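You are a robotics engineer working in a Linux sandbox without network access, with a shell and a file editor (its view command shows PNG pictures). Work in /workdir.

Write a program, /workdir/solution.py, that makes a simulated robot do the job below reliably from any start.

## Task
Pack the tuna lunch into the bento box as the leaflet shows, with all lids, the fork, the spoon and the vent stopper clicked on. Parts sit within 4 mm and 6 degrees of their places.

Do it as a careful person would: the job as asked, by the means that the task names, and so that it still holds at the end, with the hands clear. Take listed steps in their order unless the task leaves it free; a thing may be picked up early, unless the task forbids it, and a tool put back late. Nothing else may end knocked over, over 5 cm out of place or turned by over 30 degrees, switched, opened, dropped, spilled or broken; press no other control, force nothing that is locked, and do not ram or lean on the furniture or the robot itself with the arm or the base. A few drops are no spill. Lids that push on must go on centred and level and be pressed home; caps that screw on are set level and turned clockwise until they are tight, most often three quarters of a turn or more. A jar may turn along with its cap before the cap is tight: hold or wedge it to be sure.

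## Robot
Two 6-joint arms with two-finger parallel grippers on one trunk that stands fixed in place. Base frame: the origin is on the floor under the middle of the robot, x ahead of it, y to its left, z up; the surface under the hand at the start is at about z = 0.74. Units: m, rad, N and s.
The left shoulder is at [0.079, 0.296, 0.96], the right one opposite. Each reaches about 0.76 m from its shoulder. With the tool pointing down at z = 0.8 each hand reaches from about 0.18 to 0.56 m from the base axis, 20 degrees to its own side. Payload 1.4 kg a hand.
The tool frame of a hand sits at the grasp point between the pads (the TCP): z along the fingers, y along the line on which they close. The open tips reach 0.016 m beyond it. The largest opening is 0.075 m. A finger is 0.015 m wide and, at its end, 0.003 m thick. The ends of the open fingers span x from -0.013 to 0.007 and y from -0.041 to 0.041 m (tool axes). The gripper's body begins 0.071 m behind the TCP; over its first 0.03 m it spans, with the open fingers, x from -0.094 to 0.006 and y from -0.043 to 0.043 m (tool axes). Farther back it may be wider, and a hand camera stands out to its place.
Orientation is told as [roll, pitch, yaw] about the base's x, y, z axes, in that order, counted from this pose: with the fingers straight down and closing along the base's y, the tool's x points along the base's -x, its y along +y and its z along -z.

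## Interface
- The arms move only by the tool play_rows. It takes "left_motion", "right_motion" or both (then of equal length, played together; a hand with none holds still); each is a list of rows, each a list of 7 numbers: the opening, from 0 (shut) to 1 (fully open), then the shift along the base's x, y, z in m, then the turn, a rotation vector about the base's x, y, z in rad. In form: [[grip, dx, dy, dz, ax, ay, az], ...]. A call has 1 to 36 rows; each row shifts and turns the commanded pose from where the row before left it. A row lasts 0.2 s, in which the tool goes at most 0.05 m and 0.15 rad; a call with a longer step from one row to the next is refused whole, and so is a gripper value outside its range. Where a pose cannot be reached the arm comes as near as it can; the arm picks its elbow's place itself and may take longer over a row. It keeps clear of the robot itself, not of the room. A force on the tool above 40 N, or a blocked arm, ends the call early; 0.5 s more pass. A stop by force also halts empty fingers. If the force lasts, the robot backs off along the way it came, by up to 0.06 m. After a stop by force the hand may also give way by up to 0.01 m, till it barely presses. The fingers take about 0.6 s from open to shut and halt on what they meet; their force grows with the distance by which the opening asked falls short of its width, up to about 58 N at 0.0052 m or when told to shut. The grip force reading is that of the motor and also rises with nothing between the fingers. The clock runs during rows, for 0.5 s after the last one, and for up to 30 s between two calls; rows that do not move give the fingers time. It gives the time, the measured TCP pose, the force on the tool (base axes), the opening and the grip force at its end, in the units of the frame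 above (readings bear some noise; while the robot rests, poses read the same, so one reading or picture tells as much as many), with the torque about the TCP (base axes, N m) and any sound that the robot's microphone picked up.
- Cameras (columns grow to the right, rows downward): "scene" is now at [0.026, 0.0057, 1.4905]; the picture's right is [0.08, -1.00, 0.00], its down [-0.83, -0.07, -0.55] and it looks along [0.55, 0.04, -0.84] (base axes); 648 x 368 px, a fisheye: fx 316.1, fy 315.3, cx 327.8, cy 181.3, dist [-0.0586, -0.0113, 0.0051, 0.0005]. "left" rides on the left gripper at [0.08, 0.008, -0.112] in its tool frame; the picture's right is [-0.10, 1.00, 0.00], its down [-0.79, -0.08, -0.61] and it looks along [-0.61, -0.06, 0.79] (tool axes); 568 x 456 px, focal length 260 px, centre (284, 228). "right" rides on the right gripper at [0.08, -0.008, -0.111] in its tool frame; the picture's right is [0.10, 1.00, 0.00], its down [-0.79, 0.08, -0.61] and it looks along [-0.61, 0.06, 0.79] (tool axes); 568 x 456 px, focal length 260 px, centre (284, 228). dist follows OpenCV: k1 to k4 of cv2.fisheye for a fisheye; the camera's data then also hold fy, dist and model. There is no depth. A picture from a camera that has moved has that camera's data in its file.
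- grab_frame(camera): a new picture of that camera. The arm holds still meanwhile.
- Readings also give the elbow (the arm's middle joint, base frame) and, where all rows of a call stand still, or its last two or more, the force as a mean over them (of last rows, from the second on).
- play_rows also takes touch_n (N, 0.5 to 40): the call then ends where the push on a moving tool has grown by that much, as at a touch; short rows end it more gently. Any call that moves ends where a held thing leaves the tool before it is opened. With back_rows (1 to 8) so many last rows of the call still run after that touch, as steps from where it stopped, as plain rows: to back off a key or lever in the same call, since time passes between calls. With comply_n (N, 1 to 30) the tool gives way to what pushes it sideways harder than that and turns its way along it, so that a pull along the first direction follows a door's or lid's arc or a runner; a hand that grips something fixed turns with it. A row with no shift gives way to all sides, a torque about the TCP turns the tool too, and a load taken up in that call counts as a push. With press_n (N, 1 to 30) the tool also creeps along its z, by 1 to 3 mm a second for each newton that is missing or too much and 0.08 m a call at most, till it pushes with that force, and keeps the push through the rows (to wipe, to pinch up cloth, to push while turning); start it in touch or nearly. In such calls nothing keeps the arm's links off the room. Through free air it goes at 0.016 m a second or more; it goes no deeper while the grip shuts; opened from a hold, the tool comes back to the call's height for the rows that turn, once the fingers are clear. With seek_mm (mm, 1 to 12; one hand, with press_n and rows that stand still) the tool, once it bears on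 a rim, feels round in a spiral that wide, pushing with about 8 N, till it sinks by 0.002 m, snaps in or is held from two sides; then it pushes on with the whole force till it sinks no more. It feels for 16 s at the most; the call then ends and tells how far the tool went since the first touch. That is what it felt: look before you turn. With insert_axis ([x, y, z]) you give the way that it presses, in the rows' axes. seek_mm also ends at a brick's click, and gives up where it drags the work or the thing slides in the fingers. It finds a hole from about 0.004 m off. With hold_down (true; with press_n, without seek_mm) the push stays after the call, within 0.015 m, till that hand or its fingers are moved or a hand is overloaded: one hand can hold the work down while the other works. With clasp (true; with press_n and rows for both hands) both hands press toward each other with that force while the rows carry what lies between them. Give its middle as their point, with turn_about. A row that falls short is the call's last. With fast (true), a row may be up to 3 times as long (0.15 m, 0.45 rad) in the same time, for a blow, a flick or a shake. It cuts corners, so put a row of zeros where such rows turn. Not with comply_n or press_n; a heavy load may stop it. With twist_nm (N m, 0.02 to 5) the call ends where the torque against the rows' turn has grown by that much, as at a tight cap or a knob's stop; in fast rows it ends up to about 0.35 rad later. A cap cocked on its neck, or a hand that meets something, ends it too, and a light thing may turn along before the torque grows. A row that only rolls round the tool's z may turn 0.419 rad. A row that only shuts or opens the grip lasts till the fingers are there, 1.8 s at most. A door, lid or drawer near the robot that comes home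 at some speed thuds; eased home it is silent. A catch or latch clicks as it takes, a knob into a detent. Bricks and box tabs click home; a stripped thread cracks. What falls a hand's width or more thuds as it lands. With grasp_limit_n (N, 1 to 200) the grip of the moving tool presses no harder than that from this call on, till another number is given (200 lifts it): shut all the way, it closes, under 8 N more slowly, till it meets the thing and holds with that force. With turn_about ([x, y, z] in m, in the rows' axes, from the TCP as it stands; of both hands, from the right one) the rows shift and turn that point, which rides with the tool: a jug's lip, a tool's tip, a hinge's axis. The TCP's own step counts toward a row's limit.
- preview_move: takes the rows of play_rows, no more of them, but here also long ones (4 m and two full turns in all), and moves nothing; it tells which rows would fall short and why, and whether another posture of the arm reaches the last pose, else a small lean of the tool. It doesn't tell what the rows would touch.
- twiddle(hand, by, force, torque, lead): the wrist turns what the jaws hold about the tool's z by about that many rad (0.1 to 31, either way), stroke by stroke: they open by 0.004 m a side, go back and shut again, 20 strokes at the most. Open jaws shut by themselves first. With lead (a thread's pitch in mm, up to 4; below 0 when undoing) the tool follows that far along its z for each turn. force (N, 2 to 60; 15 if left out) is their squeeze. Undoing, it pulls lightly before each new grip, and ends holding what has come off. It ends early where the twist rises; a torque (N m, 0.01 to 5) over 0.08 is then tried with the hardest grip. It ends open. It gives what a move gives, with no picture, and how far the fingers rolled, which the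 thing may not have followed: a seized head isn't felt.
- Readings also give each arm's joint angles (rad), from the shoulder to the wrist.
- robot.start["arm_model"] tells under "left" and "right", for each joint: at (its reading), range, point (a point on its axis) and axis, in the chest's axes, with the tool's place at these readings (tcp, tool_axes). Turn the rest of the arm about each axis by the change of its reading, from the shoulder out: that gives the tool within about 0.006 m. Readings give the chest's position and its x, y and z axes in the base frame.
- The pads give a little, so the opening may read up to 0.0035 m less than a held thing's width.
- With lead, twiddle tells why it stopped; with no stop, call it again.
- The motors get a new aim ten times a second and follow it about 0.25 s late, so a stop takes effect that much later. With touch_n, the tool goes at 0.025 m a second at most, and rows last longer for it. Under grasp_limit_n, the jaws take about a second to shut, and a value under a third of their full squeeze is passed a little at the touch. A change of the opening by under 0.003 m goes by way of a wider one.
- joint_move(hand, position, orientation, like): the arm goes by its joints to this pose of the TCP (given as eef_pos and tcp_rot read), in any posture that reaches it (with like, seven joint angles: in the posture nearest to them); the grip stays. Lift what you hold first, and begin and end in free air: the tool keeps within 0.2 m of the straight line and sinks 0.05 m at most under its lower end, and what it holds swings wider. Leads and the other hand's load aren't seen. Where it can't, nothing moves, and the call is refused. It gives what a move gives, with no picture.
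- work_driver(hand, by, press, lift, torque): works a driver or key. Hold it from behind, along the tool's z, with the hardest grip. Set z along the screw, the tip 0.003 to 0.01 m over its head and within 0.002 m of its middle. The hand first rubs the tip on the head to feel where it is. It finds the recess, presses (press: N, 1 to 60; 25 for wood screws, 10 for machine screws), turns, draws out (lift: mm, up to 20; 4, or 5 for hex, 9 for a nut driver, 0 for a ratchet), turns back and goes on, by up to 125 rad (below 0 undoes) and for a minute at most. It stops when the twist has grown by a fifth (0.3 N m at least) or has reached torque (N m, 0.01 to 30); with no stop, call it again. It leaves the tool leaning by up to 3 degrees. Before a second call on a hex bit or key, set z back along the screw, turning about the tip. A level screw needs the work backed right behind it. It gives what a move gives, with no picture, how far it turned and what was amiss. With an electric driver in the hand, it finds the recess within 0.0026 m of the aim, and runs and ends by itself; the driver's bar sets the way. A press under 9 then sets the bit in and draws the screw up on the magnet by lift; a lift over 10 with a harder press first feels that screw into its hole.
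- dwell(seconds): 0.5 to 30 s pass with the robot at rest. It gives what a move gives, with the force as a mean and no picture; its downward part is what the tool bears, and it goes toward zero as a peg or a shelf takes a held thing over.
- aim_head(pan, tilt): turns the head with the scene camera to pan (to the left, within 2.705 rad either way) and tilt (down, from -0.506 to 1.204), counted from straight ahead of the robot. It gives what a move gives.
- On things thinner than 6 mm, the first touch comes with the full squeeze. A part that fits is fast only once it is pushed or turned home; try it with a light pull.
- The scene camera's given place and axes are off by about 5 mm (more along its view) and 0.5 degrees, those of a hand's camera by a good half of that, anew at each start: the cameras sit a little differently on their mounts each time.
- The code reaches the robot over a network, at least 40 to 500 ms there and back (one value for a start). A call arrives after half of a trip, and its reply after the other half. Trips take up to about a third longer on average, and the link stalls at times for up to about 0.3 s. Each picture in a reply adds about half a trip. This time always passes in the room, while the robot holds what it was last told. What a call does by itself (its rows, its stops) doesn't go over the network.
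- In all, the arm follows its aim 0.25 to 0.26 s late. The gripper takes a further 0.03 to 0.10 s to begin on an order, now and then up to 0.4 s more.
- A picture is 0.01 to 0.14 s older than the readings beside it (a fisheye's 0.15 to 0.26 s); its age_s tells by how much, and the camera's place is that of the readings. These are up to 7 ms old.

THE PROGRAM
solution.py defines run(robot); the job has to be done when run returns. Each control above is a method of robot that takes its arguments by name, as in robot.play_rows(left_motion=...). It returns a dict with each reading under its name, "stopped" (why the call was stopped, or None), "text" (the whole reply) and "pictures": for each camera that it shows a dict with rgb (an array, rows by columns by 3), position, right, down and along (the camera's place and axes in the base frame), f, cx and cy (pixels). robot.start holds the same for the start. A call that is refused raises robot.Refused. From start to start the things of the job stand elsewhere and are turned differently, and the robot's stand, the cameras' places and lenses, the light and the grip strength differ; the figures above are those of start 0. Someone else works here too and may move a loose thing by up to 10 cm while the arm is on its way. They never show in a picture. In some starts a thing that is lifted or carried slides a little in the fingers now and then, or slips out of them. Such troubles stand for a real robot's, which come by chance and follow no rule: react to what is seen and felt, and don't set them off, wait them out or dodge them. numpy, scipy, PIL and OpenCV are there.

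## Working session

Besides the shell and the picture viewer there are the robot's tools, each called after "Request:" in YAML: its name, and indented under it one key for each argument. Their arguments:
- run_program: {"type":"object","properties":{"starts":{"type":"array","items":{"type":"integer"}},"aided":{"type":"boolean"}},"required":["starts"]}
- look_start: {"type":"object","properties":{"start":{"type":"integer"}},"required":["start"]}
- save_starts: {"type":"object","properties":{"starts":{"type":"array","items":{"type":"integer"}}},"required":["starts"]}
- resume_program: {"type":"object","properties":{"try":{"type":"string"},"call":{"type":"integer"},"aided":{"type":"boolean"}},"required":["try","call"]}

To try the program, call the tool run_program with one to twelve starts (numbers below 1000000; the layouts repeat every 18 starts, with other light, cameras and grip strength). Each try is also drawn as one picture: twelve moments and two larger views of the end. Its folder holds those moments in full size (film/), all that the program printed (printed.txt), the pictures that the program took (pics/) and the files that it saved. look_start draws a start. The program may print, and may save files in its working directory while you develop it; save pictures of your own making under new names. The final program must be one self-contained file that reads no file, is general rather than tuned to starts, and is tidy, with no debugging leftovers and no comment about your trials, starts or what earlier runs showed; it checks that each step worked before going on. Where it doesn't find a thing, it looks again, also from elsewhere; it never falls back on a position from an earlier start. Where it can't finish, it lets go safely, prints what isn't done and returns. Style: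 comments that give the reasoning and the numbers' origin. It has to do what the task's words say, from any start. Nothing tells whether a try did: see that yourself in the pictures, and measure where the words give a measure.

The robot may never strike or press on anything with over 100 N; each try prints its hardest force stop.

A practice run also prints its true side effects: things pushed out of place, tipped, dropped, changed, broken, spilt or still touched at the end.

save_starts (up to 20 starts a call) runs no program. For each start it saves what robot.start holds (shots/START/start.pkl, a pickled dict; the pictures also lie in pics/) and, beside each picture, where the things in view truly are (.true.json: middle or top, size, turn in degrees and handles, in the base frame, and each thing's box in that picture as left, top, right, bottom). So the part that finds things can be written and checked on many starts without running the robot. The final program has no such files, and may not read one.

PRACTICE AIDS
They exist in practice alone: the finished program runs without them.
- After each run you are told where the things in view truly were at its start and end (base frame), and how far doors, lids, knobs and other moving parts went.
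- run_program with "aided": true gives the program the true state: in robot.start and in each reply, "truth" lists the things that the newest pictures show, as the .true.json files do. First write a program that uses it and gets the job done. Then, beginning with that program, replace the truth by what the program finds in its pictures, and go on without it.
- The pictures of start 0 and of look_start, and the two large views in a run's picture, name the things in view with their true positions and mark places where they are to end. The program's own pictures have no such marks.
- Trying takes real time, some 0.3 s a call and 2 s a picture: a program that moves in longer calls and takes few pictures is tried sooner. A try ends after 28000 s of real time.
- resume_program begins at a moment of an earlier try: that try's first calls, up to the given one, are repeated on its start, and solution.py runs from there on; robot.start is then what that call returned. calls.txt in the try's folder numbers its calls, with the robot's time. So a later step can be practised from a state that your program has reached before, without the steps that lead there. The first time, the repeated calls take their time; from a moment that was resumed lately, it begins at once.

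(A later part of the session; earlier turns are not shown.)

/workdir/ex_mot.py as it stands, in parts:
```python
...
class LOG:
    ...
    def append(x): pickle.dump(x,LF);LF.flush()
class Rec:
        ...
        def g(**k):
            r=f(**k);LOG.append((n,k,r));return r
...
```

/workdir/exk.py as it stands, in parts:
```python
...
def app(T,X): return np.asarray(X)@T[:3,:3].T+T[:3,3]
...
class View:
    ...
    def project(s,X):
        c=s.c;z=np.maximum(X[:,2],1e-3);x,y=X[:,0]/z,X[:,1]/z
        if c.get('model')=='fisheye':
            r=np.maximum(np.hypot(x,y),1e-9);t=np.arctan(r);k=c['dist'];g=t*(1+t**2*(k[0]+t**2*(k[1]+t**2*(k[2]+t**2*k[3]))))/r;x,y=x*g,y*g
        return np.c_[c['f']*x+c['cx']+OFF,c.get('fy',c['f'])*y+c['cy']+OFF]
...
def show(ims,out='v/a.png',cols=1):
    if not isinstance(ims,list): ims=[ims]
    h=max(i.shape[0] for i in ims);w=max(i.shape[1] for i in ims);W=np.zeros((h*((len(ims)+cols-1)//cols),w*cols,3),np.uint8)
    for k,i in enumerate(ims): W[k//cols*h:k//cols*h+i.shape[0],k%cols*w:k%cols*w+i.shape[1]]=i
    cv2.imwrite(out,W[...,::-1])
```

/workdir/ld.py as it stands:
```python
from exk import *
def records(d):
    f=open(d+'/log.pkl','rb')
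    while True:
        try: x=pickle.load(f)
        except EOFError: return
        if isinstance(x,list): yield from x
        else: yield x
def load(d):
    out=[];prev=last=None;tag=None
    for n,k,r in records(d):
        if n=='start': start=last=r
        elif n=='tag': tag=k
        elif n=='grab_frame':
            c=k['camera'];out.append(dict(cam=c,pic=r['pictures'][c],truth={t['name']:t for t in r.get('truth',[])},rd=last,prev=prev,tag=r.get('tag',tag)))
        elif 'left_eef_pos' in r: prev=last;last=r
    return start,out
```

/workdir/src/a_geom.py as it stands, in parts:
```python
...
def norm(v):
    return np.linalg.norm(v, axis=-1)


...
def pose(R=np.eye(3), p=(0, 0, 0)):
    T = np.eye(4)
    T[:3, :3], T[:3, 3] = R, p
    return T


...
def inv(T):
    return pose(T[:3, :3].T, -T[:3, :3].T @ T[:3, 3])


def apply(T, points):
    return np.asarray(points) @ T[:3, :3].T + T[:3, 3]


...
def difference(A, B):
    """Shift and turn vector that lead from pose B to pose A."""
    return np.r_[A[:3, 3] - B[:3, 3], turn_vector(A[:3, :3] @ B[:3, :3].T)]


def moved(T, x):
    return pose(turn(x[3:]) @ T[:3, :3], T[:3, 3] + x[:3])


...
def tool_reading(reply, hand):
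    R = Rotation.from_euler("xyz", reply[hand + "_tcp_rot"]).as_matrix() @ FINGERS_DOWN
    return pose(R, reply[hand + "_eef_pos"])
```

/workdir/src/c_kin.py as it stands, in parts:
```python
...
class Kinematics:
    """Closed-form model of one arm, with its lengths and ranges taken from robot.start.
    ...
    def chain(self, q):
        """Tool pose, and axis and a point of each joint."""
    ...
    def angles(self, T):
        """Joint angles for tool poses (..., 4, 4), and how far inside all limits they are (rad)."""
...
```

View /workdir/v/c.png

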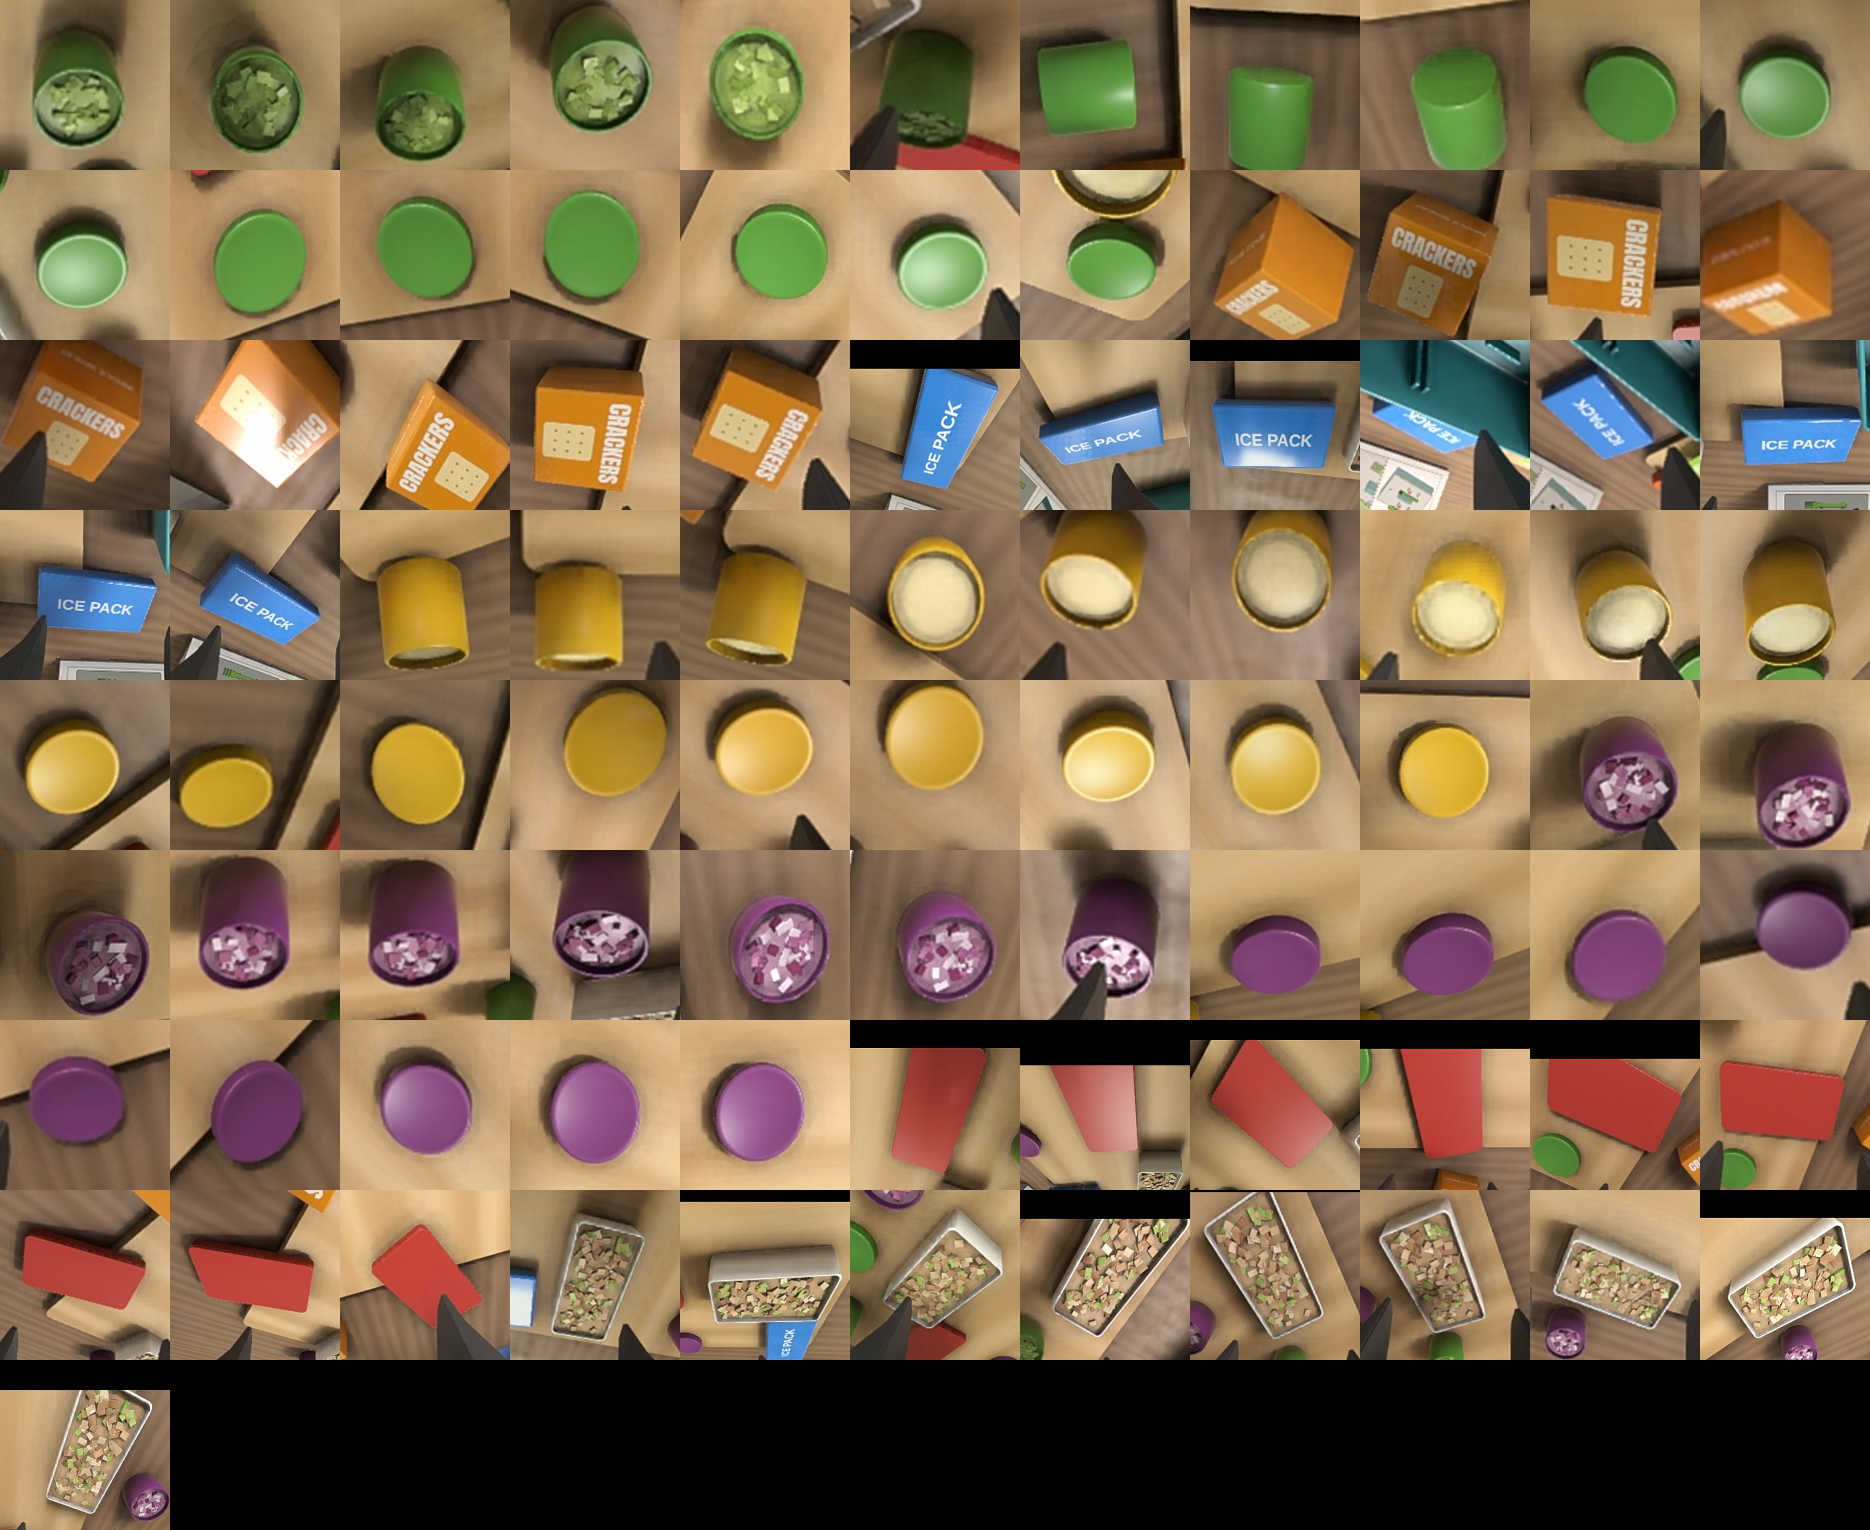

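```bash
cd /workdir; export OMP_NUM_THREADS=1 OPENBLAS_NUM_THREADS=1
cat > t19.py <<'E'
from ld import *
ims=[]
for st in (4,7,10):
    s,P=load(f'runs/006_start{st}')
    for p in P:
        if p['cam']=='left' and 'bento lid' in p['truth']:
            t=p['truth']['bento lid'];v=View(p['pic']);X=app(inv(v.T),[t['centre']]);c=v.project(X)[0]
            if 150<c[0]<420 and 40<c[1]<170: ims.append((X[0,2],cv2.resize(p['pic']['rgb'][:230,40:530],None,fx=1.8,fy=1.8,interpolation=cv2.INTER_CUBIC)))
ims.sort(key=lambda x:x[0]);show([i[1] for i in ims[:6]],'v/c.png',cols=2)
E
python t19.py
```

```text
(no output)
```

View /workdir/v/c.png

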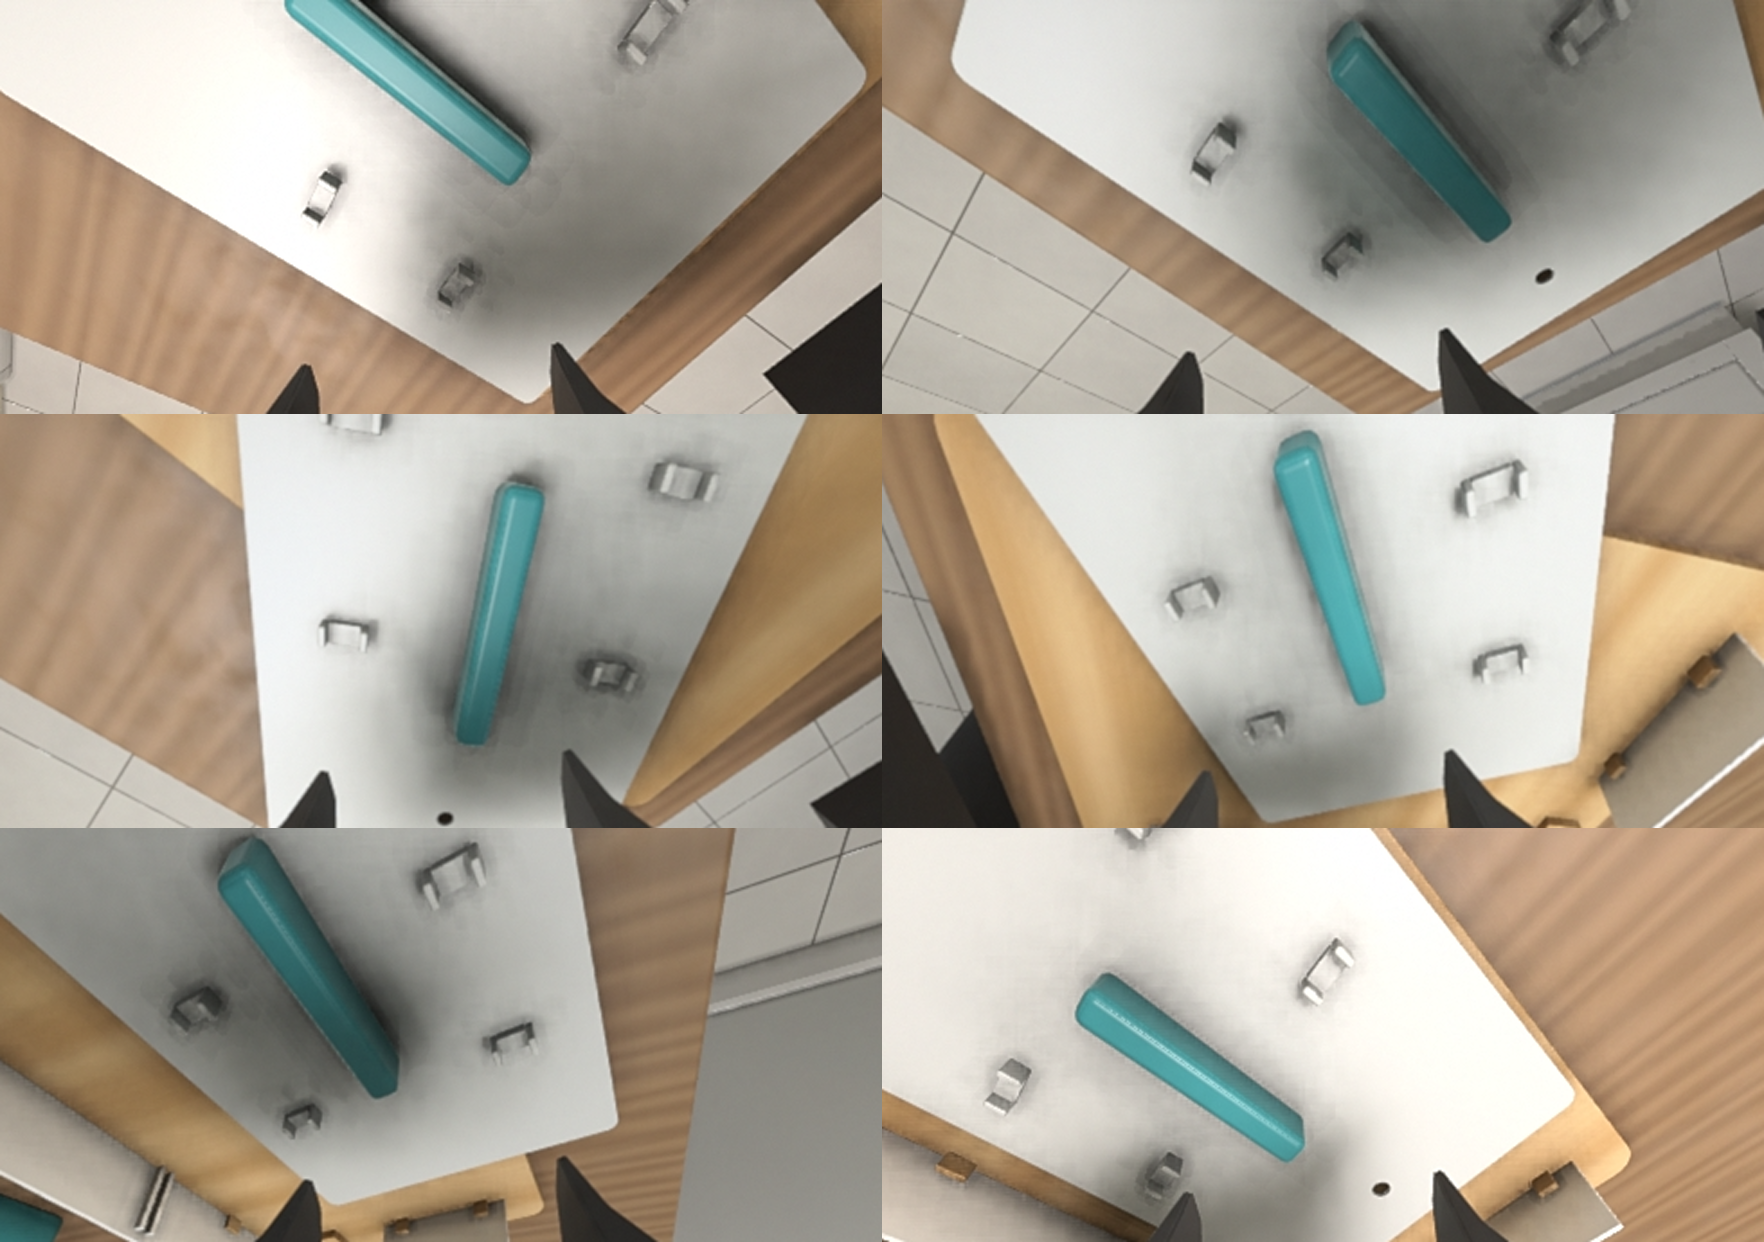

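```bash
cd /workdir; export OMP_NUM_THREADS=1 OPENBLAS_NUM_THREADS=1
cat > t20.py <<'E'
exec(open('src/a_geom.py').read()+open('src/c_kin.py').read())
from ld import records
np.set_printoptions(linewidth=200,suppress=True,precision=2)
for st in (4,7,10):
  R=list(records(f'runs/006_start{st}'));s=R[0][2]
  for h in ('left','right'):
    K=Kinematics(s,h);C=tool_reading(s,h);O=[];S=[];G=[];qp=K.angles(C)[0];dr=[]
    for n,k,r in R:
        if n=='grab_frame' and k['camera']==h: dr.append(np.array(r['pictures'][h]['position'])-apply(T,[.08,.008 if h=='left' else -.008,-.112]));dr[-1]=T[:3,:3].T@dr[-1]
        if n=='play_rows' and h+'_motion' in k:
            for row in k[h+'_motion']: C=moved(C,np.array(row[1:]))
            T=tool_reading(r,h);q=K.angles(T)[0];qc=K.angles(C)[0]
            if not any(row[1:]): 
                _,A,P=K.chain(q);O.append(qc-q);S.append(qc-qp);G.append([np.cross(A[i],apply(T,[-.04,0,-.13])-P[i])[2] for i in range(6)]);qp=q
    O,S,G=map(np.array,(O,S,G));out=[]
    for j in range(6):
        k=np.abs(S[:,j])>0.04;A=np.c_[np.sign(S[k,j]),np.ones(k.sum())];x=np.linalg.lstsq(A,O[k,j],rcond=None)[0];out.append([*x,np.std(O[k,j]-A@x)])
    print(st,h,*[n+str(v) for n,v in zip(('w','sag','sd'),np.degrees(out).T)],'drift',np.percentile(norm(dr-np.median(dr,0))*1000,[50,90,100]))
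    if st==4 and h=='left': print(np.degrees(O*np.sign(S))[:14].T)
E
python t20.py
```

```text
4 left w[0.17 0.32 0.24 0.34 0.35 0.23] sag[-0.03 -0.06  0.26 -0.26 -0.01 -0.03] sd[0.15 0.25 0.36 0.28 0.14 0.25] drift [0.95 1.44 1.81]
[[-0.04  0.27 -0.03  0.17  0.11 -0.1   0.24  0.28 -0.11  0.43  0.58  0.07  0.11  0.17]
 [ 0.13  0.37 -0.08  0.44  0.21  0.02  0.13 -0.09  0.38  0.22  0.19  0.15 -0.2   0.28]
 [ 0.27 -0.14  0.56  0.37 -0.22  0.33  0.22 -0.5   0.25  0.63 -0.1   0.37 -0.35  0.75]
 [ 0.31  0.01  0.59  0.37  0.41  0.35  0.35  0.53 -0.    0.85 -0.02 -0.02 -0.25  0.98]
 [ 0.11 -0.12 -0.03  0.13 -0.11  0.32  0.23 -0.02  0.36  0.36  0.19  0.15  0.42  0.14]
 [ 0.27 -0.13  0.31  0.23  0.45  0.53  0.44  0.02  0.47 -0.2   0.72 -0.13  0.64  0.34]]
4 right w[0.15 0.33 0.26 0.24 0.31 0.18] sag[ 0.12 -0.04 -0.18  0.18  0.01 -0.06] sd[0.16 0.24 0.25 0.28 0.14 0.21] drift [1.   1.53 2.02]
7 left w[0.16 0.29 0.17 0.24 0.36 0.21] sag[ 0.07  0.05  0.69 -0.72 -0.01  0.18] sd[0.16 0.26 0.41 0.35 0.13 0.2 ] drift [0.67 1.17 2.1 ]
7 right w[0.15 0.37 0.21 0.18 0.21 0.25] sag[ 0.   -0.11 -0.13  0.2   0.06  0.14] sd[0.14 0.22 0.31 0.29 0.17 0.18] drift [0.74 0.99 1.21]
10 left w[0.14 0.37 0.28 0.25 0.32 0.26] sag[-0.2   0.07  0.3  -0.42 -0.01 -0.06] sd[0.13 0.25 0.38 0.37 0.14 0.18] drift [0.69 1.1  1.38]
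10 right w[0.22 0.3  0.22 0.38 0.29 0.28] sag[-0.05  0.11 -0.16  0.06  0.05 -0.03] sd[0.13 0.23 0.24 0.18 0.11 0.15] drift [0.68 1.22 1.45]
```

```bash
cd /workdir; export OMP_NUM_THREADS=1 OPENBLAS_NUM_THREADS=1
cat > t21.py <<'E'
exec(open('src/a_geom.py').read()+open('src/c_kin.py').read())
from ld import records
np.set_printoptions(linewidth=200,suppress=True,precision=2)
for d in ('005_start3','006_start4'):
    R=list(records('runs/'+d));s=R[0][2];h='left';E=[];K=Kinematics(s,h);Q=[]
    cp=lambda p:pose(np.array([p['right'],p['down'],p['along']]).T,p['position'])
    M0=inv(tool_reading(s,h))@cp(s['pictures'][h])
    for n,k,r in R:
        if n=='grab_frame' and k['camera']==h: p=r['pictures'][h];E.append(difference(cp(p)@inv(M0),T));Q.append(K.angles(cp(p)@inv(M0))[0]-K.angles(T)[0]);g=r
        if n=='play_rows': T=tool_reading(r,h);l=r
    E=np.array(E)*[1000,1000,1000,57,57,57];print(d,E.mean(0),E.std(0),np.degrees(np.std(Q,0)));print(E[20:26])
print({k:v for k,v in p.items() if k!='rgb'});print(g['text'][:600]);print(l['text'][:1200])
E
python t21.py
```

```text
005_start3 [ 0.31 -0.18 -0.14  0.04  0.07 -0.  ] [0.16 0.23 0.19 0.05 0.05 0.04] [0.03 0.06 0.12 0.1  0.05 0.04]
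[[ 0.39  0.13  0.26  0.    0.03 -0.01]
 [ 0.3   0.04 -0.09  0.19  0.   -0.03]
 [ 0.69  0.09  0.37  0.07  0.11 -0.01]
 [ 0.33  0.1  -0.4   0.04  0.13 -0.  ]
 [ 0.07 -0.03 -0.21  0.05  0.03 -0.01]
 [ 0.2  -0.25 -0.05 -0.02  0.05 -0.01]]
006_start4 [-0.44  0.56  0.19 -0.01  0.05  0.01] [0.64 0.74 0.24 0.1  0.07 0.04] [0.09 0.16 0.23 0.11 0.1  0.11]
[[ 0.3   1.39  0.3   0.05  0.02 -0.05]
 [-0.38  1.27 -0.09  0.05  0.16 -0.01]
 [ 0.06  1.43  0.52  0.12  0.08  0.01]
 [ 0.21  0.89  0.26  0.04  0.07 -0.01]
 [ 0.13 -0.15  0.26 -0.08 -0.04 -0.05]
 [-0.29 -0.1  -0.02 -0.14 -0.02  0.04]]
{'position': array([0.37, 0.61, 1.02]), 'right': array([0.99, 0.14, 0.01]), 'down': array([ 0.1 , -0.78,  0.61]), 'along': array([ 0.09, -0.61, -0.79]), 'f': 260.3, 'cx': 284.0, 'cy': 228.0, 'age_s': 0.038}
taken
time_s: 327.8
left_eef_pos: [0.1199, 0.5793, 0.9805]
left_tcp_rot: [0.002, -0.004, 1.347]
left_contact_force: [-0.3, -1.3, -0.5]
left_mean force: [-0.48, -0.93, -0.36]
left_torque: [0.01, 0.02, -0.02]
left_finger_gap: 0.0748
left_grip_force: 0.1
left_joint angles: [-1.358, 0.215, 0.0, 1.583, 1.339, 1.573, -0.01]
left_elbow: [0.0756, 0.3743, 1.2174]
right_eef_pos: [0.1192, -0.5802, 0.9784]
right_tcp_rot: [0.0, 0.0, -1.355]
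right_contact_force: [0.2, 2.1, -0.1]
right_mean force: [-0.32, 2.64, -1.12]
right_torque: [-0.03, 0.01, -0.01]
right_finger_gap: 0.075
right_grip_force: 0.0
right_joint angles: [-1.361, 0.223, 0.0, 1.585, 1.335, 1.571, -0.007]
right_elbow: [0.0765, -0.3769, 1.2155]
right joints allow a turn about the tool's z of: [2.094, -2.094]
chest position: [0.0001, 0.0, 0.96]
chest axes: [[1.0, 0.0, 0.0], [0.0, 1.0, 0.0], [0.0, 0.0, 1.0]]
head pan, tilt: [-0.401, 1.0]
```

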